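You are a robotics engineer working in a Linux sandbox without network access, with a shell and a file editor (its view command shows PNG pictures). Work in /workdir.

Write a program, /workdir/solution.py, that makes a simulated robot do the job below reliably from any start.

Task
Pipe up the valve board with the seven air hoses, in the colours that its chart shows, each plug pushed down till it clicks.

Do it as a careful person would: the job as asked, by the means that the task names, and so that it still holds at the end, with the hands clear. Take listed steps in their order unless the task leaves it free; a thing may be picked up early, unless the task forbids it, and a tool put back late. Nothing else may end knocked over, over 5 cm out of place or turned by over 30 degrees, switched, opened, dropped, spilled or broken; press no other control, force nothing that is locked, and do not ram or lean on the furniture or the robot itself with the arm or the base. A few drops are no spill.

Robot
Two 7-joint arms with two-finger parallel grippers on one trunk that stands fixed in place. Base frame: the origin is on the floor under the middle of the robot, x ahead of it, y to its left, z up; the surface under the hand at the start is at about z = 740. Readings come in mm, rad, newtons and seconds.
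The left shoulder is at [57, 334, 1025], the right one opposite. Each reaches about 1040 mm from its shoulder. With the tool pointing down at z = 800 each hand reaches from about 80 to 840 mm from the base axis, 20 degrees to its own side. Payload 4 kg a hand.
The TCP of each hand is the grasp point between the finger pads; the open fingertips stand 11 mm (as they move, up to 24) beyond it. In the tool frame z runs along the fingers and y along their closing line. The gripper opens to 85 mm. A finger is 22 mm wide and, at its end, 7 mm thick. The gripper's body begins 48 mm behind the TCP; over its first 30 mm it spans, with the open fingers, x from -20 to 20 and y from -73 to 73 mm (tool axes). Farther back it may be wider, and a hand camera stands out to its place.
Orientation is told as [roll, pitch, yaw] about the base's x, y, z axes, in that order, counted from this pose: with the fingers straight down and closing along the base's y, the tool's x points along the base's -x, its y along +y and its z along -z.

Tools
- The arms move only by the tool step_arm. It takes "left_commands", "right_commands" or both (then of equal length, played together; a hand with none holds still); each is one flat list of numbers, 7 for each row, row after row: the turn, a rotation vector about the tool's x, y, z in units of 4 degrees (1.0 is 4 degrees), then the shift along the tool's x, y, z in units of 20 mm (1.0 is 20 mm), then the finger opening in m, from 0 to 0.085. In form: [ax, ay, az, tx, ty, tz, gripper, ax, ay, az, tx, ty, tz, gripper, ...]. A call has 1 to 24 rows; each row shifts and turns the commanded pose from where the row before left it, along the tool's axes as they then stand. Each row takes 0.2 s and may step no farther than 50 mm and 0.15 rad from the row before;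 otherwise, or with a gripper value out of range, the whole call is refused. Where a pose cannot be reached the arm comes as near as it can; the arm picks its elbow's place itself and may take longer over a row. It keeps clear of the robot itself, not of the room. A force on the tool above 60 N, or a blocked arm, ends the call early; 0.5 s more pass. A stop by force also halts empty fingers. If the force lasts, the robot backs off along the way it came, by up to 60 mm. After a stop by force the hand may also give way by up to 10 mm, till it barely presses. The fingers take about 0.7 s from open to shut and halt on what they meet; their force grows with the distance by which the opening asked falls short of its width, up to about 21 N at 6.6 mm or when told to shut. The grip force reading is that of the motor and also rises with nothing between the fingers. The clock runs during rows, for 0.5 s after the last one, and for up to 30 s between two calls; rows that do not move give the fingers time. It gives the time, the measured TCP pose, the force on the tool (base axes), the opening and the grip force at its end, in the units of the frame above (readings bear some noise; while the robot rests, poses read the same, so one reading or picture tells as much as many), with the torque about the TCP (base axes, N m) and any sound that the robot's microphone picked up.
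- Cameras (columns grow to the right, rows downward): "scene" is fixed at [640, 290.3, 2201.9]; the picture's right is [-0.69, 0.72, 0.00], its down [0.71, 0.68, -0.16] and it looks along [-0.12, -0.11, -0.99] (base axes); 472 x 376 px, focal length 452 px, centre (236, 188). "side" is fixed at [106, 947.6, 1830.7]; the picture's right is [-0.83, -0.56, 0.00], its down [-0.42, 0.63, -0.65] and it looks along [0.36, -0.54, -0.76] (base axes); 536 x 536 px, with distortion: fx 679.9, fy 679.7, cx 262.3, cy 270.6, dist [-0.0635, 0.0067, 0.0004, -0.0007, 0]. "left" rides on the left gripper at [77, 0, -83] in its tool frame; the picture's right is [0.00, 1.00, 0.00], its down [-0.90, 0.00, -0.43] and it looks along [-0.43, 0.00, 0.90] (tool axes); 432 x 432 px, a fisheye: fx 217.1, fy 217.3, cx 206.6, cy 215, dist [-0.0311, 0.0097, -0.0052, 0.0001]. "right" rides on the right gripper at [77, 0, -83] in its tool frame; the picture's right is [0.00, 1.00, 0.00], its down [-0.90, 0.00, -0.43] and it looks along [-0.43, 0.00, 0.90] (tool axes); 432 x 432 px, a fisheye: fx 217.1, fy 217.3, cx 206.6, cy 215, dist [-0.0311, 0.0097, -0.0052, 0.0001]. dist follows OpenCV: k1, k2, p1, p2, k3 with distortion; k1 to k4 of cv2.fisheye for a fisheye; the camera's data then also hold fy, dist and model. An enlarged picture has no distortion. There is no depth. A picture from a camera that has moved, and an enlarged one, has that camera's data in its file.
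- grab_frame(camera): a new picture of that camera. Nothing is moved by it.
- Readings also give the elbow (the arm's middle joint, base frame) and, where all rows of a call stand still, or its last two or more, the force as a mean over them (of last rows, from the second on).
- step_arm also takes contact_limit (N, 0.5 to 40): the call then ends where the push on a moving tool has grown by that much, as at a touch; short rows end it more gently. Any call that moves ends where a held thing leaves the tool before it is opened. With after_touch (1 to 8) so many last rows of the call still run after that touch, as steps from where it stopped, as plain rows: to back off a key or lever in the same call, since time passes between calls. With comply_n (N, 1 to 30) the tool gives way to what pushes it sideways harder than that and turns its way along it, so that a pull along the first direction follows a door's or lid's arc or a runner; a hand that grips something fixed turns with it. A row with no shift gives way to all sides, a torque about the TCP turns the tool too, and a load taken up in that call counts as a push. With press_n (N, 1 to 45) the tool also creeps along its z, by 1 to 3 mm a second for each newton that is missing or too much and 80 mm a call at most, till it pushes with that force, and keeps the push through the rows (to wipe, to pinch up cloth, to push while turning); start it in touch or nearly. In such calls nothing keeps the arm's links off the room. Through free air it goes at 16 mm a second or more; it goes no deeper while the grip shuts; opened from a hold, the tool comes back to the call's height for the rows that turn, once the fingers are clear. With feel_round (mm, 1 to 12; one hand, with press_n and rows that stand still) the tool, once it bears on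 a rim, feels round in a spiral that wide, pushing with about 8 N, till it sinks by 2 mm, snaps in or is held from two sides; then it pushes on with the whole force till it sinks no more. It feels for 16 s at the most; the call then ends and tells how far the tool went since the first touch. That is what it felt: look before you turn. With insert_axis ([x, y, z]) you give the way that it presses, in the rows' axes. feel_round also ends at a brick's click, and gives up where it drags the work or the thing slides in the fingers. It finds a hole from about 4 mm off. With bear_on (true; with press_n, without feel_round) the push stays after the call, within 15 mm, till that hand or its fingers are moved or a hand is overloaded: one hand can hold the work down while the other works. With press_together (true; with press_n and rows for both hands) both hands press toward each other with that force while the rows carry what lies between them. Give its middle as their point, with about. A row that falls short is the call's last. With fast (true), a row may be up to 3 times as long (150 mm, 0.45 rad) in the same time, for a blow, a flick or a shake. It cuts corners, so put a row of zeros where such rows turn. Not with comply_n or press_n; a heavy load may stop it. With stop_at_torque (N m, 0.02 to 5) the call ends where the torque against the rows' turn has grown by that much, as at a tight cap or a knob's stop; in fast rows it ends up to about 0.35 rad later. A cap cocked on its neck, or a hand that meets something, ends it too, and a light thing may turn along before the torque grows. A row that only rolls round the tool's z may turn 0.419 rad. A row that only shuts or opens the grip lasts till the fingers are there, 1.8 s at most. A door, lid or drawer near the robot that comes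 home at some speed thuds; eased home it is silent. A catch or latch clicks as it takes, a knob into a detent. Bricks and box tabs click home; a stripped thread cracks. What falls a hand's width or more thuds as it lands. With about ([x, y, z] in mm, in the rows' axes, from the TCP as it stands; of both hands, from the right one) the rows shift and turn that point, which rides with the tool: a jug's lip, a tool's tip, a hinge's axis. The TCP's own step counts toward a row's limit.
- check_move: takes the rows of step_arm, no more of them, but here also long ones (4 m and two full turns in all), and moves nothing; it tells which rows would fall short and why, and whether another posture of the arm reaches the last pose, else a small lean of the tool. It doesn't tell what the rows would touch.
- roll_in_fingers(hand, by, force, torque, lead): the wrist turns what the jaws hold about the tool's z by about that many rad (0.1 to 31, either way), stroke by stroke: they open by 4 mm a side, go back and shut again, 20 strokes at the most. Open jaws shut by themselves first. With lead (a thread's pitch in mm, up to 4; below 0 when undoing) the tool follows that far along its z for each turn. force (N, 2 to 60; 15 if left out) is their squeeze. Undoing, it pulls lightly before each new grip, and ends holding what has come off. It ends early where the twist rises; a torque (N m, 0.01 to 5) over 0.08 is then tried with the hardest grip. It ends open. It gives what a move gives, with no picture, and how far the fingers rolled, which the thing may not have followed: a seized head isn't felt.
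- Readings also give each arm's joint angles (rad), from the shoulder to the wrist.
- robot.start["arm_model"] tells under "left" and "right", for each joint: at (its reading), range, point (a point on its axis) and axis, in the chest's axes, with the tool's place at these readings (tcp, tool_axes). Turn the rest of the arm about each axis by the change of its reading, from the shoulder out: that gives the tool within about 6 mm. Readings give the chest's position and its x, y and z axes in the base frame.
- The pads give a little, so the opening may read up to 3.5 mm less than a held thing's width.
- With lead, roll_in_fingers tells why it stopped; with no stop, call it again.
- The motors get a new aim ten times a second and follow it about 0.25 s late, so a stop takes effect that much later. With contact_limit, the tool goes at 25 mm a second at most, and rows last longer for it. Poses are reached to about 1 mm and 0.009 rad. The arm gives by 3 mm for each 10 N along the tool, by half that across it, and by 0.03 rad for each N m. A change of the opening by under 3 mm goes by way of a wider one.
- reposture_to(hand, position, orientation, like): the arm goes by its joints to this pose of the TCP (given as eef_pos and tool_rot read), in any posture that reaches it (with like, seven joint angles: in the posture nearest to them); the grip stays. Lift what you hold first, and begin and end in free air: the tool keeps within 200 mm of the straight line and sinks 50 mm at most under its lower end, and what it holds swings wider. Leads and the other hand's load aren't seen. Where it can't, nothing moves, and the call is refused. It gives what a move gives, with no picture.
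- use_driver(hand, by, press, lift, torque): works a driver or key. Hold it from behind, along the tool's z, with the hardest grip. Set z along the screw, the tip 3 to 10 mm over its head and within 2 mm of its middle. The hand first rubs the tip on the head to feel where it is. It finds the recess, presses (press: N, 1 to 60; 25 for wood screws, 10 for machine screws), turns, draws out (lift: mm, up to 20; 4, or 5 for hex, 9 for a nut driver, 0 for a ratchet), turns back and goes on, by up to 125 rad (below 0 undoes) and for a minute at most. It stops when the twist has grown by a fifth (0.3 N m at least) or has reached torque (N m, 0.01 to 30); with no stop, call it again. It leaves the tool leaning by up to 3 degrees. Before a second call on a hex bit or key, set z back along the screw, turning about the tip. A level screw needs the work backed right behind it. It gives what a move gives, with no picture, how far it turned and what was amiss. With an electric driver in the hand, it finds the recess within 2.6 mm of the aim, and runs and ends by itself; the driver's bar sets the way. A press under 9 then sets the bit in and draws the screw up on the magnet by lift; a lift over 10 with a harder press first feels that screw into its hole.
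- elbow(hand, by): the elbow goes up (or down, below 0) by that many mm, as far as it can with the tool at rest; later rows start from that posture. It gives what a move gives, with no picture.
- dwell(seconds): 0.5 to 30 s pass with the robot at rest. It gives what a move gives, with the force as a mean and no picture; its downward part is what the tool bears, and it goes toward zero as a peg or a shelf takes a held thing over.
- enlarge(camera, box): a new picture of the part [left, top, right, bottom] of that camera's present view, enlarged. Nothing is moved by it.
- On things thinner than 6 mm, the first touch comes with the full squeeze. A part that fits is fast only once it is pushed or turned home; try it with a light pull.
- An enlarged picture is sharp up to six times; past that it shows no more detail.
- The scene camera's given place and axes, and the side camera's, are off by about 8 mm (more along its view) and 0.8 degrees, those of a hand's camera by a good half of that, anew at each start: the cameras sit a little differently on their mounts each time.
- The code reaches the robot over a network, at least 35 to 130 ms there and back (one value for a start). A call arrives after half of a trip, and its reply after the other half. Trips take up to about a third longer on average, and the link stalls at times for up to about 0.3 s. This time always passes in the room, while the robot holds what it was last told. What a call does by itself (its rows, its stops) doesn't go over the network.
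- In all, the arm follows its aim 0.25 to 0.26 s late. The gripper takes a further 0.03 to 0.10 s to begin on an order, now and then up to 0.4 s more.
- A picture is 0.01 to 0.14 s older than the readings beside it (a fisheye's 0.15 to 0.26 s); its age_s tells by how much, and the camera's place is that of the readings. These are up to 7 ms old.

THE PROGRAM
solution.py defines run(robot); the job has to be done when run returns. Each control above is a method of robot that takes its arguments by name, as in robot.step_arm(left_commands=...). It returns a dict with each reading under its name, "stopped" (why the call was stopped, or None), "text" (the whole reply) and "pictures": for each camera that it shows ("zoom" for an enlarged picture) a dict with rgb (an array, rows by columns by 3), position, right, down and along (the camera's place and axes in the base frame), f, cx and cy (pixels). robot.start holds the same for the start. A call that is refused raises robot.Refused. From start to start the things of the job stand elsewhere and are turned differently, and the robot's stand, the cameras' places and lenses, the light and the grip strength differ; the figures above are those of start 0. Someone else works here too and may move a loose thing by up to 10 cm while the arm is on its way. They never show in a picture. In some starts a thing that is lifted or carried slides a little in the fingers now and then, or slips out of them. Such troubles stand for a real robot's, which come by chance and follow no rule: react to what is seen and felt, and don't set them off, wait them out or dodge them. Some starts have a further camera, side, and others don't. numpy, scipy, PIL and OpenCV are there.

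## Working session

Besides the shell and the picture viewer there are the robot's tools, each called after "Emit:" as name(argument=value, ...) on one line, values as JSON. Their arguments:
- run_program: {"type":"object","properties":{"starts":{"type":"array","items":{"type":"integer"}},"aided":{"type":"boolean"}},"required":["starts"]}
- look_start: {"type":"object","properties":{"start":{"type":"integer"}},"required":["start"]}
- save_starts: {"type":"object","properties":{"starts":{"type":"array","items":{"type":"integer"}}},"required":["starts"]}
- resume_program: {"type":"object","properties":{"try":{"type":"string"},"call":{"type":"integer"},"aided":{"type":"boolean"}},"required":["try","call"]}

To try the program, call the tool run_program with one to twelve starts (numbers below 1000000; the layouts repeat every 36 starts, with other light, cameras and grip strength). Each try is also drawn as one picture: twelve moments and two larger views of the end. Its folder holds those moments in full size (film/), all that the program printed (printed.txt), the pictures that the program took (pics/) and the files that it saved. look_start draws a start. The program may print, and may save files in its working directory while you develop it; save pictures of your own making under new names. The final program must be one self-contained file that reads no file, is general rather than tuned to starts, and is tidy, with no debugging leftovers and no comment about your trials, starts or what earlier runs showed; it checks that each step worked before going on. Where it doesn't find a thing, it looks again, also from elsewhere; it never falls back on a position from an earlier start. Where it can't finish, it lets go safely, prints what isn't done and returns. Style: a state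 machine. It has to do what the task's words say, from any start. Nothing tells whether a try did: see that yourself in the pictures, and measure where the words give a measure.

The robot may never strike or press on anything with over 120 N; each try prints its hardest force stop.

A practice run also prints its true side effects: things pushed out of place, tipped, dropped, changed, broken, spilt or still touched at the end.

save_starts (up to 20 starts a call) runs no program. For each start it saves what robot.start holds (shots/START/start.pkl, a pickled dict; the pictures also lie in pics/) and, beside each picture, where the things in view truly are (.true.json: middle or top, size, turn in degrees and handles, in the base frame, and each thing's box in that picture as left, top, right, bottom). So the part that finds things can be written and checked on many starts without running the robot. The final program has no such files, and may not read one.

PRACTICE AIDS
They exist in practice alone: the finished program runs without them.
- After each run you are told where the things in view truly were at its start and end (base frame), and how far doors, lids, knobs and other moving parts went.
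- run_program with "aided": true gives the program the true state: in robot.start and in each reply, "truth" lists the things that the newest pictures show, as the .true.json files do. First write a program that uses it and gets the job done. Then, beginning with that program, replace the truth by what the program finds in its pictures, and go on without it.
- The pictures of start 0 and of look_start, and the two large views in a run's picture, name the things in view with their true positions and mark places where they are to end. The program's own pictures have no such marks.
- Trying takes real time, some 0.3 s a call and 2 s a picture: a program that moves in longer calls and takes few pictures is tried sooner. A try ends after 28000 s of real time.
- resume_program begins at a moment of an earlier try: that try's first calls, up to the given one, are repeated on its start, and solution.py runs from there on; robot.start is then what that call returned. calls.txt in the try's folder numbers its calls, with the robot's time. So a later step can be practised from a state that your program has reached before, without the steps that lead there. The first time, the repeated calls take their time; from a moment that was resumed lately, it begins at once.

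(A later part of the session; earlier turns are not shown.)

Emit:
run_program(starts=[112,113,114,115,116,117,118,119,120,121,122,123])

```text
start 112: the program ran to its end; ended at 1298 s after 837 calls; force stops 0; side effects: none; picture: runs/052_start112/film.png
truly, at the start (base frame, mm): red air hose middle [400.0, 327.0, 743.0]; red hose plug middle [339.0, 232.0, 746.0], turned 157.0 degrees; red hose plug middle [376.0, 216.0, 746.0], turned -22.0 degrees; blue air hose middle [482.0, 368.0, 743.0]; blue hose plug middle [454.0, 258.0, 746.0], turned 176.0 degrees; blue hose plug middle [494.0, 255.0, 746.0], turned -3.0 degrees; blue air hose middle [523.0, -380.0, 743.0]; blue hose plug middle [483.0, -273.0, 746.0], turned -170.0 degrees; blue hose plug middle [522.0, -266.0, 746.0], turned 11.0 degrees; blue air hose middle [615.0, 307.0, 745.0]; blue hose plug middle [663.0, 205.0, 746.0], turned -148.0 degrees; blue hose plug middle [695.0, 226.0, 746.0], turned -144.0 degrees; white air hose middle [357.0, -416.0, 743.0]; white hose plug middle [354.0, -302.0, 746.0], turned 171.0 degrees; white hose plug middle [393.0, -308.0, 746.0], turned 171.0 degrees; white air hose middle [548.0, 314.0, 744.0]
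truly, at the end (base frame, mm): red air hose middle [535.0, 67.0, 840.0]; red hose plug middle [480.0, 115.0, 808.0], turned 85.0 degrees; red hose plug middle [604.0, 115.0, 800.0], turned 167.0 degrees; blue air hose middle [575.0, -38.0, 862.0]; blue hose plug middle [505.0, -60.0, 811.0], turned 87.0 degrees; blue hose plug middle [604.0, 60.0, 800.0], turned 165.0 degrees; blue air hose middle [576.0, -100.0, 882.0]; blue hose plug middle [604.0, -140.0, 800.0], turned 94.0 degrees; blue hose plug middle [505.0, -160.0, 810.0], turned 105.0 degrees; blue air hose middle [529.0, -27.0, 821.0]; blue hose plug middle [504.0, 40.0, 810.0], turned 86.0 degrees; blue hose plug middle [604.0, -40.0, 800.0], turned 161.0 degrees; white air hose middle [534.0, -131.0, 865.0]; white hose plug middle [459.0, -159.0, 810.0], turned 84.0 degrees; white hose plug middle [604.0, -180.0, 800.0], turned 13.0 degrees; white air hose middle [548.0, -72.0, 859.0]
All fourteen plugs have clicked into their ports.

start 113: the program ran to its end; ended at 1240 s after 751 calls; force stops 0; side effects: none; picture: runs/052_start113/film.png
truly, at the start (base frame, mm): red air hose middle [327.0, 366.0, 743.0]; red hose plug middle [337.0, 253.0, 746.0], turned -165.0 degrees; red hose plug middle [376.0, 264.0, 746.0], turned 16.0 degrees; blue air hose middle [476.0, 378.0, 745.0]; blue hose plug middle [445.0, 267.0, 746.0], turned -8.0 degrees; blue hose plug middle [484.0, 266.0, 746.0], turned -6.0 degrees; blue air hose middle [479.0, -336.0, 743.0]; blue hose plug middle [467.0, -223.0, 746.0], turned 176.0 degrees; blue hose plug middle [507.0, -226.0, 746.0], turned -4.0 degrees; blue air hose middle [617.0, 404.0, 743.0]; blue hose plug middle [603.0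, 291.0, 746.0], turned -177.0 degrees; blue hose plug middle [643.0, 294.0, 746.0], turned 4.0 degrees; white air hose middle [394.0, -335.0, 743.0]; white hose plug middle [386.0, -221.0, 746.0], turned 174.0 degrees; white hose plug middle [425.0, -225.0, 746.0], turned 174.0 degrees; white air hose middle [527.0, 403.0, 744.0]
truly, at the end (base frame, mm): red air hose middle [541.0, 117.0, 857.0]; red hose plug middle [480.0, 165.0, 808.0], turned 95.0 degrees; red hose plug middle [604.0, 165.0, 800.0], turned 165.0 degrees; blue air hose middle [545.0, -9.0, 842.0]; blue hose plug middle [604.0, 10.0, 800.0], turned 94.0 degrees; blue hose plug middle [505.0, 90.0, 810.0], turned 44.0 degrees; blue air hose middle [560.0, -55.0, 881.0]; blue hose plug middle [505.0, -109.0, 810.0], turned 105.0 degrees; blue hose plug middle [604.0, -90.0, 800.0], turned 12.0 degrees; blue air hose middle [601.0, 7.0, 850.0]; blue hose plug middle [604.0, 110.0, 800.0], turned 83.0 degrees; blue hose plug middle [505.0, -10.0, 810.0], turned 79.0 degrees; white air hose middle [544.0, -83.0, 876.0]; white hose plug middle [460.0, -110.0, 810.0], turned 69.0 degrees; white hose plug middle [604.0, -129.0, 800.0], turned 16.0 degrees; white air hose middle [548.0, 0.0, 870.0]
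All fourteen plugs have clicked into their ports.

start 114: the program ran to its end; ended at 1484 s after 980 calls; force stops 0; side effects: none; picture: runs/052_start114/film.png
truly, at the start (base frame, mm): red air hose middle [496.0, 464.0, 743.0]; red hose plug middle [470.0, 354.0, 746.0], turned 176.0 degrees; red hose plug middle [510.0, 351.0, 746.0], turned -3.0 degrees; blue air hose middle [577.0, 407.0, 743.0]; blue hose plug middle [555.0, 296.0, 746.0], turned 179.0 degrees; blue hose plug middle [595.0, 295.0, 746.0], turned 0.0 degrees; blue air hose middle [651.0, -333.0, 743.0]; blue hose plug middle [601.0, -230.0, 746.0], turned -164.0 degrees; blue hose plug middle [639.0, -219.0, 746.0], turned 16.0 degrees; blue air hose middle [793.0, 424.0, 743.0]; blue hose plug middle [744.0, 322.0, 746.0], turned 162.0 degrees; blue hose plug middle [783.0, 310.0, 746.0], turned -17.0 degrees; white air hose middle [464.0, -316.0, 743.0]; white hose plug middle [458.0, -203.0, 746.0], turned 172.0 degrees; white hose plug middle [498.0, -208.0, 746.0], turned 172.0 degrees; white air hose middle [637.0, 462.0, 743.0]
truly, at the end (base frame, mm): red air hose middle [660.0, 204.0, 904.0]; red hose plug middle [704.0, 215.0, 800.0], turned 99.0 degrees; red hose plug middle [579.0, 214.0, 808.0], turned 86.0 degrees; blue air hose middle [631.0, 70.0, 821.0]; blue hose plug middle [605.0, 140.0, 810.0], turned 78.0 degrees; blue hose plug middle [704.0, 60.0, 800.0], turned 175.0 degrees; blue air hose middle [670.0, -6.0, 893.0]; blue hose plug middle [703.0, -41.0, 800.0], turned 89.0 degrees; blue hose plug middle [605.0, -60.0, 810.0], turned 111.0 degrees; blue air hose middle [703.0, 63.0, 858.0]; blue hose plug middle [704.0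, 160.0, 800.0], turned 94.0 degrees; blue hose plug middle [605.0, 41.0, 810.0], turned 85.0 degrees; white air hose middle [640.0, 127.0, 847.0]; white hose plug middle [704.0, 21.0, 800.0], turned 83.0 degrees; white hose plug middle [520.0, 140.0, 810.0], turned 118.0 degrees; white air hose middle [621.0, 53.0, 824.0]
Trouble in push_home: the plug does not click into SLIDE BACK
Trouble in push_home: the plug does not click into SLIDE BACK
Trouble in push_home: the plug does not click into SLIDE BACK
Trouble in push_home: the plug does not click into SLIDE BACK
Trouble in push_home: the plug does not click into SLIDE BACK
Trouble in push_home: the plug does not click into SLIDE BACK
Trouble in push_home: the plug does not click into SLIDE BACK
Trouble in push_home: the plug does not click into SLIDE BACK
Trouble in push_home: the plug does not click into SLIDE BACK
Trouble in push_home: the plug does not click into SLIDE BACK
Not plugged in: SLIDE BACK

start 115: the program ran to its end; ended at 1401 s after 927 calls; force stops 0; side effects: none; picture: runs/052_start115/film.png
truly, at the start (base frame, mm): red air hose middle [308.0, 390.0, 743.0]; red hose plug middle [333.0, 280.0, 746.0], turned -157.0 degrees; red hose plug middle [370.0, 295.0, 746.0], turned -157.0 degrees; blue air hose middle [505.0, 421.0, 745.0]; blue hose plug middle [449.0, 323.0, 746.0], turned -23.0 degrees; blue hose plug middle [479.0, 311.0, 746.0], turned -20.0 degrees; blue air hose middle [533.0, -282.0, 743.0]; blue hose plug middle [483.0, -179.0, 746.0], turned -164.0 degrees; blue hose plug middle [521.0, -168.0, 746.0], turned 16.0 degrees; blue air hose middle [623.0, 461.0, 743.0]; blue hose plug middle [605.0, 349.0, 746.0], turned -180.0 degrees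; blue hose plug middle [645.0, 349.0, 746.0], turned 1.0 degrees; white air hose middle [348.0, -307.0, 743.0]; white hose plug middle [345.0, -193.0, 746.0], turned 171.0 degrees; white hose plug middle [384.0, -199.0, 746.0], turned 171.0 degrees; white air hose middle [525.0, 451.0, 745.0]
truly, at the end (base frame, mm): red air hose middle [551.0, 155.0, 864.0]; red hose plug middle [604.0, 215.0, 800.0], turned 51.0 degrees; red hose plug middle [480.0, 214.0, 808.0], turned 114.0 degrees; blue air hose middle [538.0, 41.0, 851.0]; blue hose plug middle [604.0, 60.0, 800.0], turned 89.0 degrees; blue hose plug middle [505.0, 140.0, 810.0], turned 53.0 degrees; blue air hose middle [568.0, 10.0, 865.0]; blue hose plug middle [604.0, -40.0, 800.0], turned 105.0 degrees; blue hose plug middle [504.0, -60.0, 810.0], turned 116.0 degrees; blue air hose middle [603.0, 66.0, 864.0]; blue hose plug middle [604.0, 160.0, 800.0], turned 91.0 degrees; white air hose middle [529.0, -32.0, 854.0]; white hose plug middle [459.0, -59.0, 810.0], turned 99.0 degrees; white hose plug middle [604.0, -80.0, 800.0], turned 13.0 degrees; white air hose middle [530.0, 81.0, 889.0]; white hose plug middle [440.0, 40.0, 810.0], turned -94.0 degrees
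Trouble in pick: a hand was stopped on its way: stopped in row 10 (left hand): the held thing left the tool; the commanded pose is now the measured one
Trouble in change_places: a hand was stopped on its way: stopped in row 1 (right hand): the held thing left the tool; the commanded pose is now the measured one
All fourteen plugs have clicked into their ports.

start 116: the program ran to its end; ended at 1334 s after 854 calls; force stops 0; side effects: none; picture: runs/052_start116/film.png
truly, at the start (base frame, mm): red air hose middle [388.0, 331.0, 743.0]; red hose plug middle [351.0, 224.0, 746.0], turned 170.0 degrees; red hose plug middle [390.0, 218.0, 746.0], turned -8.0 degrees; blue air hose middle [469.0, 324.0, 743.0]; blue hose plug middle [454.0, 211.0, 746.0], turned -178.0 degrees; blue hose plug middle [494.0, 213.0, 746.0], turned 3.0 degrees; blue air hose middle [527.0, -388.0, 743.0]; blue hose plug middle [497.0, -278.0, 746.0], turned -175.0 degrees; blue hose plug middle [537.0, -275.0, 746.0], turned 5.0 degrees; blue air hose middle [637.0, 332.0, 743.0]; blue hose plug middle [608.0, 222.0, 746.0], turned 175.0 degrees; blue hose plug middle [648.0, 219.0, 746.0], turned -4.0 degrees; white air hose middle [388.0, -398.0, 743.0]; white hose plug middle [364.0, -286.0, 746.0], turned -178.0 degrees; white hose plug middle [404.0, -285.0, 746.0], turned -178.0 degrees; white air hose middle [568.0, 305.0, 743.0]
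truly, at the end (base frame, mm): red air hose middle [536.0, 68.0, 836.0]; red hose plug middle [481.0, 115.0, 808.0], turned 92.0 degrees; red hose plug middle [604.0, 115.0, 800.0], turned 163.0 degrees; blue air hose middle [596.0, 43.0, 835.0]; blue hose plug middle [604.0, -40.0, 800.0], turned 93.0 degrees; blue hose plug middle [505.0, 40.0, 810.0], turned 57.0 degrees; blue air hose middle [540.0, -101.0, 828.0]; blue hose plug middle [504.0, -160.0, 810.0], turned 109.0 degrees; blue hose plug middle [604.0, -140.0, 800.0], turned 13.0 degrees; blue air hose middle [575.0, -30.0, 832.0]; blue hose plug middle [505.0, -60.0, 810.0], turned 91.0 degrees; blue hose plug middle [604.0, 60.0, 800.0], turned 167.0 degrees; white air hose middle [538.0, -125.0, 832.0]; white hose plug middle [459.0, -159.0, 810.0], turned 100.0 degrees; white hose plug middle [604.0, -180.0, 800.0], turned 12.0 degrees; white air hose middle [520.0, -28.0, 828.0]
Trouble in push_home: the plug does not click into SLIDE BACK
Trouble in enter: a hand was stopped on its way: out of reach
All fourteen plugs have clicked into their ports.

start 117: the program ran to its end; ended at 1406 s after 1015 calls; force stops 0; side effects: none; picture: runs/052_start117/film.png
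truly, at the start (base frame, mm): red air hose middle [487.0, 497.0, 744.0]; red hose plug middle [463.0, 385.0, 746.0], turned 178.0 degrees; red hose plug middle [505.0, 385.0, 746.0], turned -176.0 degrees; blue air hose middle [408.0, 410.0, 743.0]; blue hose plug middle [413.0, 297.0, 746.0], turned -168.0 degrees; blue hose plug middle [452.0, 306.0, 746.0], turned 13.0 degrees; blue air hose middle [525.0, -311.0, 743.0]; blue hose plug middle [482.0, -206.0, 746.0], turned -168.0 degrees; blue hose plug middle [521.0, -197.0, 746.0], turned 125.0 degrees; blue air hose middle [604.0, 448.0, 743.0]; blue hose plug middle [635.0, 338.0, 746.0], turned -155.0 degrees; blue hose plug middle [671.0, 356.0, 746.0], turned 26.0 degrees; white air hose middle [366.0, -278.0, 743.0]; white hose plug middle [368.0, -164.0, 746.0], turned 168.0 degrees; white hose plug middle [408.0, -172.0, 746.0], turned 168.0 degrees; white air hose middle [527.0, 426.0, 743.0]
truly, at the end (base frame, mm): red air hose middle [561.0, 228.0, 902.0]; red hose plug middle [604.0, 215.0, 800.0], turned 100.0 degrees; red hose plug middle [480.0, 215.0, 808.0], turned 84.0 degrees; blue air hose middle [529.0, 74.0, 821.0]; blue hose plug middle [505.0, 140.0, 810.0], turned 85.0 degrees; blue hose plug middle [604.0, 60.0, 800.0], turned 166.0 degrees; blue air hose middle [544.0, 2.0, 843.0]; blue hose plug middle [505.0, -60.0, 810.0], turned 114.0 degrees; blue hose plug middle [605.0, -40.0, 800.0], turned 16.0 degrees; blue air hose middle [603.0, 59.0, 845.0]; blue hose plug middle [604.0, 160.0, 800.0], turned 76.0 degrees; blue hose plug middle [505.0, 40.0, 810.0], turned 87.0 degrees; white air hose middle [538.0, -27.0, 845.0]; white hose plug middle [460.0, -60.0, 810.0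], turned 95.0 degrees; white hose plug middle [604.0, -81.0, 800.0], turned 16.0 degrees; white air hose middle [530.0, 42.0, 848.0]
All fourteen plugs have clicked into their ports.

start 118: the program ran to its end; ended at 1392 s after 998 calls; force stops 0; side effects: none; picture: runs/052_start118/film.png
truly, at the start (base frame, mm): red air hose middle [392.0, 351.0, 743.0]; red hose plug middle [392.0, 238.0, 746.0], turned -170.0 degrees; red hose plug middle [432.0, 245.0, 746.0], turned 11.0 degrees; blue air hose middle [499.0, 311.0, 743.0]; blue hose plug middle [484.0, 199.0, 746.0], turned -178.0 degrees; blue hose plug middle [524.0, 201.0, 746.0], turned 3.0 degrees; blue air hose middle [591.0, -430.0, 743.0]; blue hose plug middle [542.0, -328.0, 746.0], turned -165.0 degrees; blue hose plug middle [580.0, -317.0, 746.0], turned 16.0 degrees; blue air hose middle [744.0, 331.0, 743.0]; blue hose plug middle [727.0, 218.0, 746.0], turned -179.0 degrees; blue hose plug middle [767.0, 219.0, 746.0], turned 2.0 degrees; white air hose middle [402.0, -396.0, 743.0]; white hose plug middle [371.0, -287.0, 746.0], turned -175.0 degrees; white hose plug middle [411.0, -283.0, 746.0], turned -175.0 degrees; white air hose middle [627.0, 345.0, 743.0]
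truly, at the end (base frame, mm): red air hose middle [589.0, 67.0, 856.0]; red hose plug middle [529.0, 115.0, 808.0], turned 90.0 degrees; red hose plug middle [654.0, 115.0, 800.0], turned 166.0 degrees; blue air hose middle [583.0, -53.0, 821.0]; blue hose plug middle [654.0, -40.0, 800.0], turned 90.0 degrees; blue hose plug middle [555.0, 40.0, 810.0], turned 60.0 degrees; blue air hose middle [600.0, -107.0, 821.0]; blue hose plug middle [555.0, -160.0, 810.0], turned 105.0 degrees; blue hose plug middle [654.0, -140.0, 800.0], turned 17.0 degrees; blue air hose middle [653.0, -40.0, 838.0]; blue hose plug middle [654.0, 60.0, 800.0], turned 65.0 degrees; blue hose plug middle [556.0, -60.0, 810.0], turned 110.0 degrees; white air hose middle [571.0, -152.0, 822.0]; white hose plug middle [510.0, -160.0, 810.0], turned 69.0 degrees; white hose plug middle [654.0, -180.0, 800.0], turned 17.0 degrees; white air hose middle [578.0, -59.0, 836.0]
Trouble in bring_to_valve: a hand was stopped on its way: stopped in row 12 (right hand): the held thing left the tool; the commanded pose is now the measured one
All fourteen plugs have clicked into their ports.

start 119: the program ran to its end; ended at 1387 s after 991 calls; force stops 0; side effects: none; picture: runs/052_start119/film.png
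truly, at the start (base frame, mm): red air hose middle [417.0, 432.0, 743.0]; red hose plug middle [418.0, 319.0, 746.0], turned -170.0 degrees; red hose plug middle [457.0, 326.0, 746.0], turned 11.0 degrees; blue air hose middle [533.0, 410.0, 743.0]; blue hose plug middle [528.0, 297.0, 746.0], turned -173.0 degrees; blue hose plug middle [568.0, 302.0, 746.0], turned 8.0 degrees; blue air hose middle [592.0, -289.0, 743.0]; blue hose plug middle [601.0, -175.0, 746.0], turned 165.0 degrees; blue hose plug middle [639.0, -185.0, 746.0], turned -14.0 degrees; blue air hose middle [751.0, 411.0, 743.0]; blue hose plug middle [704.0, 307.0, 746.0], turned 165.0 degrees; blue hose plug middle [743.0, 298.0, 746.0], turned -14.0 degrees; white air hose middle [487.0, -327.0, 743.0]; white hose plug middle [495.0, -214.0, 746.0], turned 166.0 degrees; white hose plug middle [534.0, -224.0, 746.0], turned 166.0 degrees; white air hose middle [681.0, 417.0, 743.0]
truly, at the end (base frame, mm): red air hose middle [636.0, 169.0, 841.0]; red hose plug middle [580.0, 215.0, 808.0], turned 105.0 degrees; red hose plug middle [703.0, 215.0, 800.0], turned 173.0 degrees; blue air hose middle [632.0, 70.0, 822.0]; blue hose plug middle [704.0, 60.0, 800.0], turned -177.0 degrees; blue air hose middle [643.0, 0.0, 845.0]; blue hose plug middle [605.0, -60.0, 810.0], turned 98.0 degrees; blue hose plug middle [704.0, -40.0, 800.0], turned -6.0 degrees; blue air hose middle [703.0, 62.0, 853.0]; blue hose plug middle [704.0, 161.0, 800.0], turned 88.0 degrees; blue hose plug middle [605.0, 40.0, 810.0], turned 91.0 degrees; white air hose middle [630.0, 111.0, 831.0]; white air hose middle [627.0, 42.0, 848.0]; white hose plug middle [539.0, 40.0, 810.0], turned 95.0 degrees;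 white hose plug middle [704.0, 120.0, 800.0], turned 176.0 degrees; white air hose middle [649.0, -43.0, 899.0]
Trouble in release: a hand was stopped on its way: stopped in row 5 (right hand): the force on the tool changed by as much as was asked; the commanded pose now lies on the row's line, as far along as the tool got
All fourteen plugs have clicked into their ports.

start 120: the program ran to its end; ended at 1219 s after 756 calls; force stops 0; side effects: none; picture: runs/052_start120/film.png
truly, at the start (base frame, mm): red air hose middle [390.0, 260.0, 743.0]; red hose plug middle [385.0, 147.0, 746.0], turned -173.0 degrees; red hose plug middle [425.0, 152.0, 746.0], turned 8.0 degrees; blue air hose middle [525.0, 266.0, 743.0]; blue hose plug middle [478.0, 162.0, 746.0], turned 165.0 degrees; blue hose plug middle [517.0, 153.0, 746.0], turned -14.0 degrees; blue air hose middle [513.0, -442.0, 743.0]; blue hose plug middle [546.0, -331.0, 746.0], turned 153.0 degrees; blue hose plug middle [579.0, -353.0, 746.0], turned 159.0 degrees; blue air hose middle [690.0, 277.0, 743.0]; blue hose plug middle [656.0, 169.0, 746.0], turned 173.0 degrees; blue hose plug middle [696.0, 164.0, 746.0], turned -7.0 degrees; white air hose middle [441.0, -481.0, 743.0]; white hose plug middle [460.0, -369.0, 746.0], turned 159.0 degrees; white hose plug middle [498.0, -383.0, 746.0], turned 159.0 degrees; white air hose middle [618.0, 274.0, 743.0]
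truly, at the end (base frame, mm): red air hose middle [586.0, 17.0, 844.0]; red hose plug middle [529.0, 65.0, 808.0], turned 82.0 degrees; red hose plug middle [654.0, 65.0, 800.0], turned 166.0 degrees; blue air hose middle [653.0, -90.0, 845.0]; blue hose plug middle [654.0, 10.0, 800.0], turned 84.0 degrees; blue hose plug middle [555.0, -110.0, 810.0], turned 79.0 degrees; blue air hose middle [591.0, -150.0, 840.0]; blue hose plug middle [554.0, -209.0, 810.0], turned 95.0 degrees; blue hose plug middle [654.0, -190.0, 800.0], turned 14.0 degrees; blue air hose middle [647.0, -7.0, 842.0]; blue hose plug middle [654.0, -90.0, 800.0], turned 90.0 degrees; blue hose plug middle [555.0, -9.0, 810.0], turned 58.0 degrees; white air hose middle [588.0, -172.0, 842.0]; white hose plug middle [510.0, -210.0, 810.0], turned 96.0 degrees; white hose plug middle [654.0, -230.0, 800.0], turned 14.0 degrees; white air hose middle [578.0, -109.0, 842.0]
All fourteen plugs have clicked into their ports.

start 121: the program ran to its end; ended at 1146 s after 754 calls; force stops 0; side effects: none; picture: runs/052_start121/film.png
truly, at the start (base frame, mm): red air hose middle [461.0, 444.0, 743.0]; red hose plug middle [420.0, 338.0, 746.0], turned 169.0 degrees; red hose plug middle [460.0, 330.0, 746.0], turned -10.0 degrees; blue air hose middle [527.0, 450.0, 743.0]; blue hose plug middle [500.0, 340.0, 746.0], turned 176.0 degrees; blue hose plug middle [540.0, 337.0, 746.0], turned -3.0 degrees; blue air hose middle [441.0, -293.0, 744.0]; blue hose plug middle [476.0, -185.0, 746.0], turned 150.0 degrees; blue hose plug middle [518.0, -206.0, 746.0], turned 149.0 degrees; blue air hose middle [650.0, 424.0, 744.0]; blue hose plug middle [667.0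, 315.0, 746.0], turned 18.0 degrees; blue hose plug middle [703.0, 320.0, 746.0], turned 20.0 degrees; white air hose middle [418.0, -316.0, 744.0]; white hose plug middle [387.0, -200.0, 746.0], turned -168.0 degrees; white hose plug middle [420.0, -210.0, 747.0], turned -155.0 degrees; white air hose middle [595.0, 420.0, 743.0]
truly, at the end (base frame, mm): red air hose middle [586.0, 171.0, 843.0]; red hose plug middle [530.0, 215.0, 808.0], turned 99.0 degrees; red hose plug middle [654.0, 216.0, 800.0], turned 164.0 degrees; blue air hose middle [652.0, 61.0, 851.0]; blue hose plug middle [654.0, 160.0, 800.0], turned 82.0 degrees; blue hose plug middle [554.0, 40.0, 810.0], turned 90.0 degrees; blue air hose middle [591.0, -1.0, 842.0]; blue hose plug middle [554.0, -60.0, 810.0], turned 93.0 degrees; blue hose plug middle [654.0, -39.0, 800.0], turned 8.0 degrees; blue air hose middle [648.0, 144.0, 843.0]; blue hose plug middle [654.0, 60.0, 800.0], turned 97.0 degrees; blue hose plug middle [555.0, 140.0, 810.0], turned 63.0 degrees; white air hose middle [588.0, 107.0, 838.0]; white hose plug middle [470.0, 140.0, 810.0], turned 96.0 degrees; white hose plug middle [654.0, 20.0, 800.0], turned 14.0 degrees; white air hose middle [572.0, 49.0, 826.0]
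All fourteen plugs have clicked into their ports.

start 122: the program ran to its end; ended at 1403 s after 996 calls; force stops 0; side effects: none; picture: runs/052_start122/film.png
truly, at the start (base frame, mm): red air hose middle [475.0, 428.0, 743.0]; red hose plug middle [404.0, 341.0, 746.0], turned -25.0 degrees; red hose plug middle [444.0, 317.0, 746.0], turned 151.0 degrees; blue air hose middle [507.0, 471.0, 744.0]; blue hose plug middle [498.0, 358.0, 747.0], turned -9.0 degrees; blue hose plug middle [549.0, 362.0, 746.0], turned 12.0 degrees; blue air hose middle [563.0, -276.0, 743.0]; blue hose plug middle [550.0, -163.0, 746.0], turned 176.0 degrees; blue hose plug middle [590.0, -165.0, 746.0], turned -3.0 degrees; blue air hose middle [664.0, 453.0, 743.0]; blue hose plug middle [667.0, 339.0, 746.0], turned -169.0 degrees; blue hose plug middle [706.0, 348.0, 746.0], turned 12.0 degrees; white air hose middle [500.0, -324.0, 743.0]; white hose plug middle [452.0, -221.0, 746.0], turned -165.0 degrees; white hose plug middle [490.0, -211.0, 746.0], turned -165.0 degrees; white air hose middle [586.0, 459.0, 743.0]
truly, at the end (base frame, mm): red air hose middle [586.0, 169.0, 841.0]; red hose plug middle [530.0, 215.0, 808.0], turned 101.0 degrees; red hose plug middle [654.0, 215.0, 800.0], turned 164.0 degrees; blue air hose middle [580.0, 69.0, 822.0]; blue hose plug middle [555.0, 140.0, 810.0], turned 69.0 degrees; blue hose plug middle [654.0, 60.0, 800.0], turned 169.0 degrees; blue air hose middle [591.0, 2.0, 842.0]; blue hose plug middle [554.0, -60.0, 810.0], turned 107.0 degrees; blue air hose middle [654.0, 61.0, 847.0]; blue hose plug middle [654.0, 160.0, 800.0], turned 86.0 degrees; blue hose plug middle [555.0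, 40.0, 810.0], turned 89.0 degrees; white air hose middle [579.0, 111.0, 827.0]; white hose plug middle [470.0, 140.0, 810.0], turned 121.0 degrees; white hose plug middle [654.0, 21.0, 800.0], turned 9.0 degrees; white air hose middle [573.0, 46.0, 847.0]; white hose plug middle [490.0, 40.0, 810.0], turned 98.0 degrees
All fourteen plugs have clicked into their ports.

start 123: the program ran to its end; ended at 1224 s after 781 calls; force stops 0; side effects: none; picture: runs/052_start123/film.png
truly, at the start (base frame, mm): red air hose middle [514.0, 395.0, 745.0]; red hose plug middle [452.0, 300.0, 747.0], turned 169.0 degrees; red hose plug middle [495.0, 281.0, 747.0], turned 172.0 degrees; blue air hose middle [512.0, 375.0, 744.0]; blue hose plug middle [536.0, 250.0, 746.0], turned -164.0 degrees; blue hose plug middle [577.0, 296.0, 746.0], turned -160.0 degrees; blue air hose middle [565.0, -332.0, 743.0]; blue hose plug middle [573.0, -218.0, 746.0], turned 165.0 degrees; blue hose plug middle [612.0, -228.0, 746.0], turned -14.0 degrees; blue air hose middle [700.0, 358.0, 743.0]; blue hose plug middle [705.0, 245.0, 746.0], turned -168.0 degrees; blue hose plug middle [744.0, 254.0, 746.0], turned 13.0 degrees; white air hose middle [453.0, -330.0, 743.0]; white hose plug middle [430.0, -218.0, 746.0], turned -179.0 degrees; white hose plug middle [470.0, -218.0, 746.0], turned -179.0 degrees; white air hose middle [618.0, 396.0, 743.0]
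truly, at the end (base frame, mm): red air hose middle [643.0, 115.0, 857.0]; red hose plug middle [704.0, 165.0, 800.0], turned -9.0 degrees; red hose plug middle [579.0, 165.0, 808.0], turned -121.0 degrees; blue air hose middle [673.0, 34.0, 827.0]; blue hose plug middle [605.0, -10.0, 810.0], turned 115.0 degrees; blue hose plug middle [704.0, 110.0, 800.0], turned 168.0 degrees; blue air hose middle [651.0, -54.0, 827.0]; blue hose plug middle [606.0, -110.0, 810.0], turned 102.0 degrees; blue hose plug middle [704.0, -90.0, 800.0], turned 4.0 degrees; blue air hose middle [696.0, 94.0, 844.0]; blue hose plug middle [704.0, 11.0, 800.0], turned 109.0 degrees; blue hose plug middle [605.0, 91.0, 810.0], turned 69.0 degrees; white air hose middle [641.0, -74.0, 841.0]; white hose plug middle [560.0, -110.0, 810.0], turned 82.0 degrees; white hose plug middle [704.0, -130.0, 800.0], turned 6.0 degrees; white air hose middle [650.0, -23.0, 841.0]
All fourteen plugs have clicked into their ports.
```

```bash
cd /workdir && ls runs/052_start114 && ls runs/052_start114/pics | tail -40 && ls runs/052_start114/film && grep -n "snap\|pop\|thud" runs/052_start114/calls.txt | cut -c1-200 | head -30; tail -5 runs/052_start114/calls.txt | cut -c1-300
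```

```text
calls.txt
film
film.png
pics
printed.txt
solution.py
950_zoom.json
950_zoom.png
952_zoom.json
952_zoom.png
953_zoom.json
953_zoom.png
955_zoom.json
955_zoom.png
956_zoom.json
956_zoom.png
958_zoom.json
958_zoom.png
959_zoom.json
959_zoom.png
965_zoom.json
965_zoom.png
967_zoom.json
967_zoom.png
968_zoom.json
968_zoom.png
970_zoom.json
970_zoom.png
971_zoom.json
971_zoom.png
972_zoom.json
972_zoom.png
975_zoom.json
975_zoom.png
980_zoom.json
980_zoom.png
989_zoom.json
989_zoom.png
992_zoom.json
992_zoom.png
995_zoom.json
995_zoom.png
997_zoom.json
997_zoom.png
998_zoom.json
998_zoom.png
00_0s.png
01_65s.png
02_99s.png
03_155s.png
04_223s.png
05_355s.png
06_492s.png
07_714s.png
08_837s.png
09_1035s.png
10_1211s.png
11_1484s.png
973 1471.1 s step_arm
974 1472.1 s step_arm
975 1473.7 s step_arm
976 1480.2 s step_arm
977 1484.2 s reposture_to
```

View /workdir/runs/052_start114/film.png

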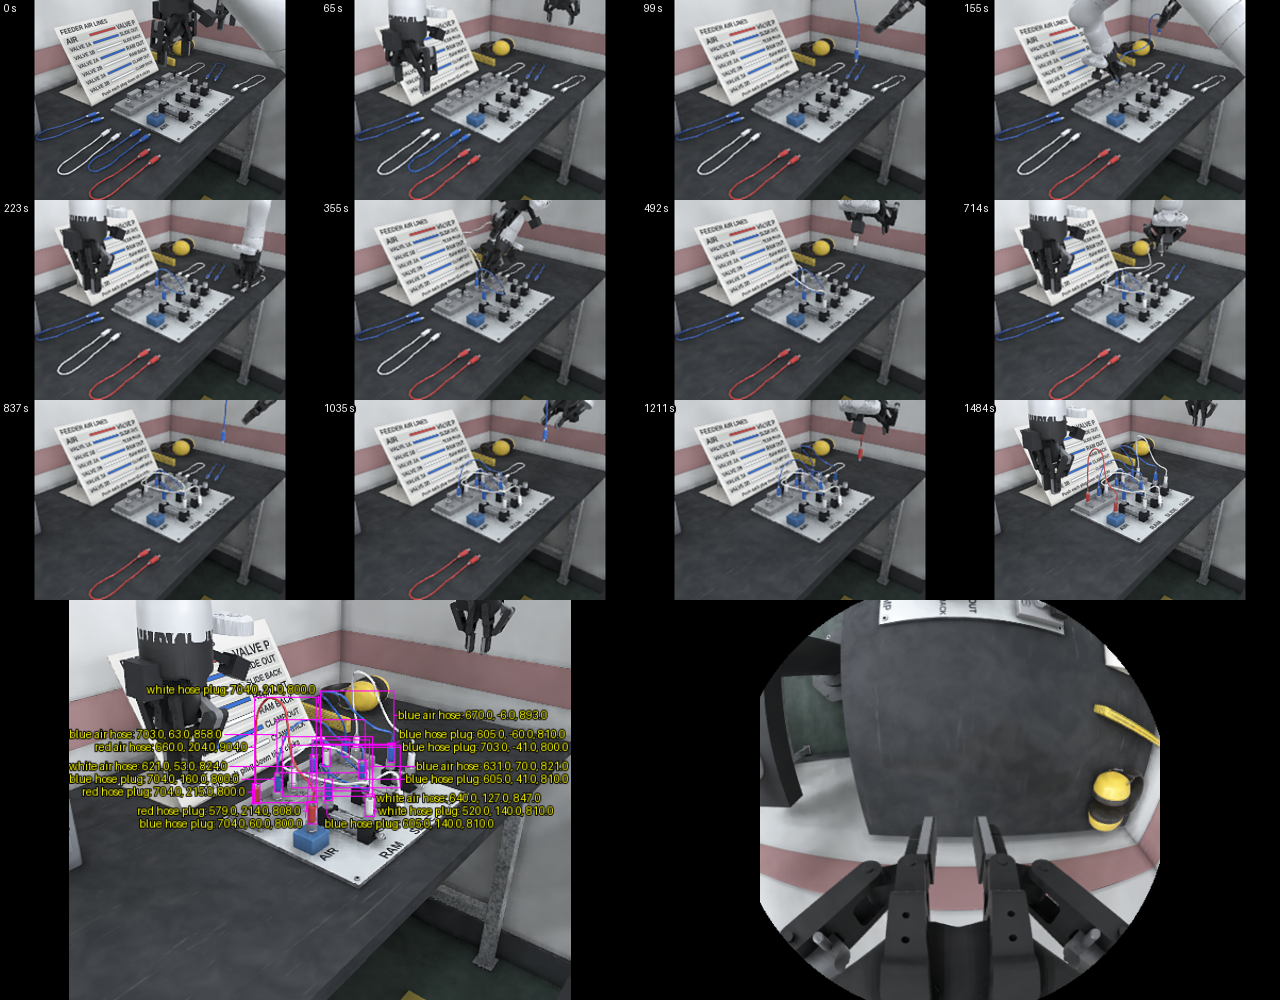

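```bash
cd /workdir && awk '$2>400 && $2<760' runs/052_start114/calls.txt | awk '{printf "%s:%s:%s ", $1,$2,$4}' | fold -w 200; echo; cat dev/mosaic.py; cat dev/pics.py; ls runs/052_start114/pics | head -20; cat runs/052_start114/pics/950_zoom.json
```

```text
251:400.9:reposture_to 252:401.9:dwell 253:401.9:grab_frame 254:405.6:step_arm 255:406.6:dwell 256:406.6:enlarge 257:408.2:step_arm 258:409.3:dwell 259:409.3:enlarge 260:410.2:step_arm 261:411.0:step_
arm 262:411.8:step_arm 263:412.9:step_arm 264:413.9:step_arm 265:416.5:step_arm 266:420.1:reposture_to 267:422.2:reposture_to 268:425.1:reposture_to 269:426.4:step_arm 270:427.5:dwell 271:427.6:enlarg
e 272:429.3:step_arm 273:430.4:dwell 274:430.4:enlarge 275:432.4:step_arm 276:433.5:dwell 277:433.5:enlarge 278:435.3:dwell 279:435.3:enlarge 280:435.4:enlarge 281:437.4:dwell 282:437.4:enlarge 283:43
7.5:enlarge 284:439.5:dwell 285:439.6:enlarge 286:439.6:enlarge 287:441.6:dwell 288:441.6:enlarge 289:441.7:enlarge 290:443.7:dwell 291:443.8:enlarge 292:443.8:enlarge 293:445.8:dwell 294:445.9:enlarg
e 295:446.0:enlarge 296:448.6:step_arm 297:449.9:step_arm 298:452.5:dwell 299:455.8:step_arm 300:456.8:dwell 301:456.9:enlarge 302:458.7:dwell 303:458.7:enlarge 304:458.8:enlarge 305:459.1:enlarge 306
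:461.0:step_arm 307:462.1:dwell 308:462.1:enlarge 309:465.4:step_arm 310:467.2:step_arm 311:467.9:step_arm 312:468.7:step_arm 313:469.9:step_arm 314:470.9:dwell 315:471.0:enlarge 316:472.4:step_arm 31
7:477.8:step_arm 318:482.1:step_arm 319:483.3:step_arm 320:484.6:step_arm 321:486.6:reposture_to 322:487.8:step_arm 323:488.9:dwell 324:488.9:enlarge 325:490.7:step_arm 326:491.8:dwell 327:491.8:enlar
ge 328:493.8:step_arm 329:494.9:dwell 330:494.9:enlarge 331:496.7:dwell 332:496.8:enlarge 333:496.8:enlarge 334:498.8:dwell 335:498.9:enlarge 336:498.9:enlarge 337:499.2:enlarge 338:501.0:step_arm 339
:502.1:dwell 340:502.2:enlarge 341:505.6:step_arm 342:507.3:step_arm 343:508.1:step_arm 344:508.9:step_arm 345:510.0:step_arm 346:511.1:dwell 347:511.1:enlarge 348:512.5:step_arm 349:515.9:step_arm 35
0:518.5:step_arm 351:519.5:dwell 352:519.6:enlarge 353:521.0:step_arm 354:521.8:step_arm 355:522.9:step_arm 356:525.9:step_arm 357:527.4:step_arm 358:528.1:step_arm 359:529.5:step_arm 360:531.1:step_a
rm 361:537.9:step_arm 362:547.9:reposture_to 363:548.7:reposture_to 364:550.1:step_arm 365:552.7:step_arm 366:553.7:dwell 367:553.8:enlarge 368:554.9:step_arm 369:555.7:step_arm 370:556.6:step_arm 371
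:573.8:step_arm 372:574.7:step_arm 373:575.8:dwell 374:575.9:enlarge 375:578.7:step_arm 376:579.5:step_arm 377:580.2:step_arm 378:581.4:step_arm 379:591.4:step_arm 380:592.9:step_arm 381:594.0:dwell 3
82:594.0:enlarge 383:597.0:step_arm 384:597.8:step_arm 385:598.9:step_arm 386:600.2:step_arm 387:602.4:step_arm 388:603.7:step_arm 389:605.9:step_arm 390:607.2:step_arm 391:609.8:step_arm 392:610.6:re
posture_to 393:612.4:step_arm 394:615.0:step_arm 395:616.0:dwell 396:616.1:enlarge 397:617.3:step_arm 398:618.1:step_arm 399:619.1:step_arm 400:620.5:step_arm 401:622.7:step_arm 402:624.0:step_arm 403
:626.9:step_arm 404:628.2:step_arm 405:631.5:step_arm 406:632.3:reposture_to 407:634.3:step_arm 408:636.9:step_arm 409:637.9:dwell 410:638.0:enlarge 411:639.1:step_arm 412:640.2:step_arm 413:641.5:ste
p_arm 414:643.7:step_arm 415:645.0:step_arm 416:647.2:step_arm 417:648.5:step_arm 418:651.1:step_arm 419:651.9:reposture_to 420:653.9:step_arm 421:656.4:step_arm 422:657.5:dwell 423:657.5:enlarge 424:
658.7:step_arm 425:659.5:step_arm 426:660.5:step_arm 427:661.9:step_arm 428:664.1:step_arm 429:665.4:step_arm 430:667.6:step_arm 431:668.9:step_arm 432:671.5:step_arm 433:672.3:reposture_to 434:674.4:
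step_arm 435:677.0:step_arm 436:678.0:dwell 437:678.1:enlarge 438:679.2:step_arm 439:680.0:step_arm 440:681.1:step_arm 441:682.4:step_arm 442:684.6:step_arm 443:685.9:step_arm 444:688.1:step_arm 445:6
89.4:step_arm 446:692.0:step_arm 447:692.8:reposture_to 448:695.4:step_arm 449:698.0:step_arm 450:699.0:dwell 451:699.1:enlarge 452:700.3:step_arm 453:701.0:step_arm 454:702.1:step_arm 455:703.4:step_
arm 456:705.6:step_arm 457:707.0:step_arm 458:709.3:step_arm 459:710.6:step_arm 460:713.2:step_arm 461:714.0:reposture_to 462:715.6:step_arm 463:718.1:step_arm 464:719.2:dwell 465:719.2:enlarge 466:72
0.3:step_arm 467:721.1:step_arm 468:722.1:step_arm 469:723.5:step_arm 470:725.6:step_arm 471:727.0:step_arm 472:729.3:step_arm 473:730.7:step_arm 474:733.3:step_arm 475:734.0:reposture_to 476:736.0:st
ep_arm 477:738.6:step_arm 478:739.6:dwell 479:739.7:enlarge 480:740.8:step_arm 481:741.6:step_arm 482:742.6:step_arm 483:744.0:step_arm 484:746.1:step_arm 485:747.4:step_arm 486:749.4:step_arm 487:750
.9:step_arm 488:753.6:step_arm 489:754.4:reposture_to 490:756.9:step_arm 491:759.5:step_arm 
import sys, cv2, numpy as np, os
out=sys.argv[1]; ncol=int(sys.argv[2]); sz=int(sys.argv[3]); ims=[]
for f in sys.argv[4:]:
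    im=cv2.imread(f); h,w=im.shape[:2]; s=sz/max(h,w)
    im=cv2.resize(im,None,fx=s,fy=s,interpolation=cv2.INTER_CUBIC if s>1 else cv2.INTER_AREA)
    c=np.zeros((sz,sz,3),np.uint8); c[:im.shape[0],:im.shape[1]]=im[:sz,:sz]
    cv2.putText(c,os.path.basename(f)[:-4],(4,16),0,0.55,(0,255,255),1,cv2.LINE_AA); ims.append(c)
while len(ims)%ncol: ims.append(ims[0]*0)
cv2.imwrite(out,np.vstack([np.hstack(ims[i:i+ncol]) for i in range(0,len(ims),ncol)]))
# pics.py size cols run:lo-hi ... : all pictures in those call ranges
import pickle,cv2,numpy as np,sys
size,c=int(sys.argv[1]),int(sys.argv[2]); ims=[]
for a in sys.argv[3:]:
    run,rs=a.split(':'); log=pickle.load(open('/workdir/runs/%s/log.pkl'%run,'rb'))
    for r in rs.split(','):
        lo,hi=(list(map(int,r.split('-')))*2)[:2]
        for n in range(lo,min(hi+1,len(log))):
            if log[n][2]['pictures']:
                im=cv2.resize(list(log[n][2]['pictures'].values())[0]['rgb'],(size,size),interpolation=cv2.INTER_AREA).copy(); cv2.putText(im,run[9:]+':'+str(n),(4,16),0,0.6,(255,255,0),2); ims.append(im)
c=min(c,len(ims))
while len(ims)%c: ims.append(np.zeros_like(ims[0]))
cv2.imwrite('/workdir/v/m.png',np.vstack([np.hstack(ims[i:i+c]) for i in range(0,len(ims),c)])[...,::-1])
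000_left.json
000_left.png
000_right.json
000_right.png
000_scene.json
000_scene.png
000_side.json
000_side.png
001_left.json
001_left.png
002_right.json
002_right.png
009_left.json
009_left.png
013_left.json
013_left.png
017_left.json
017_left.png
023_right.json
023_right.png
{"position": [283.0, -35.3, 1082.6], "right": [0.2583, 0.9661, 0.0004], "down": [0.3993, -0.1071, 0.9105], "along": [0.8796, -0.235, -0.4135], "f": 393.6, "cx": 91.1, "cy": 304.2, "age_s": 0.174}
```

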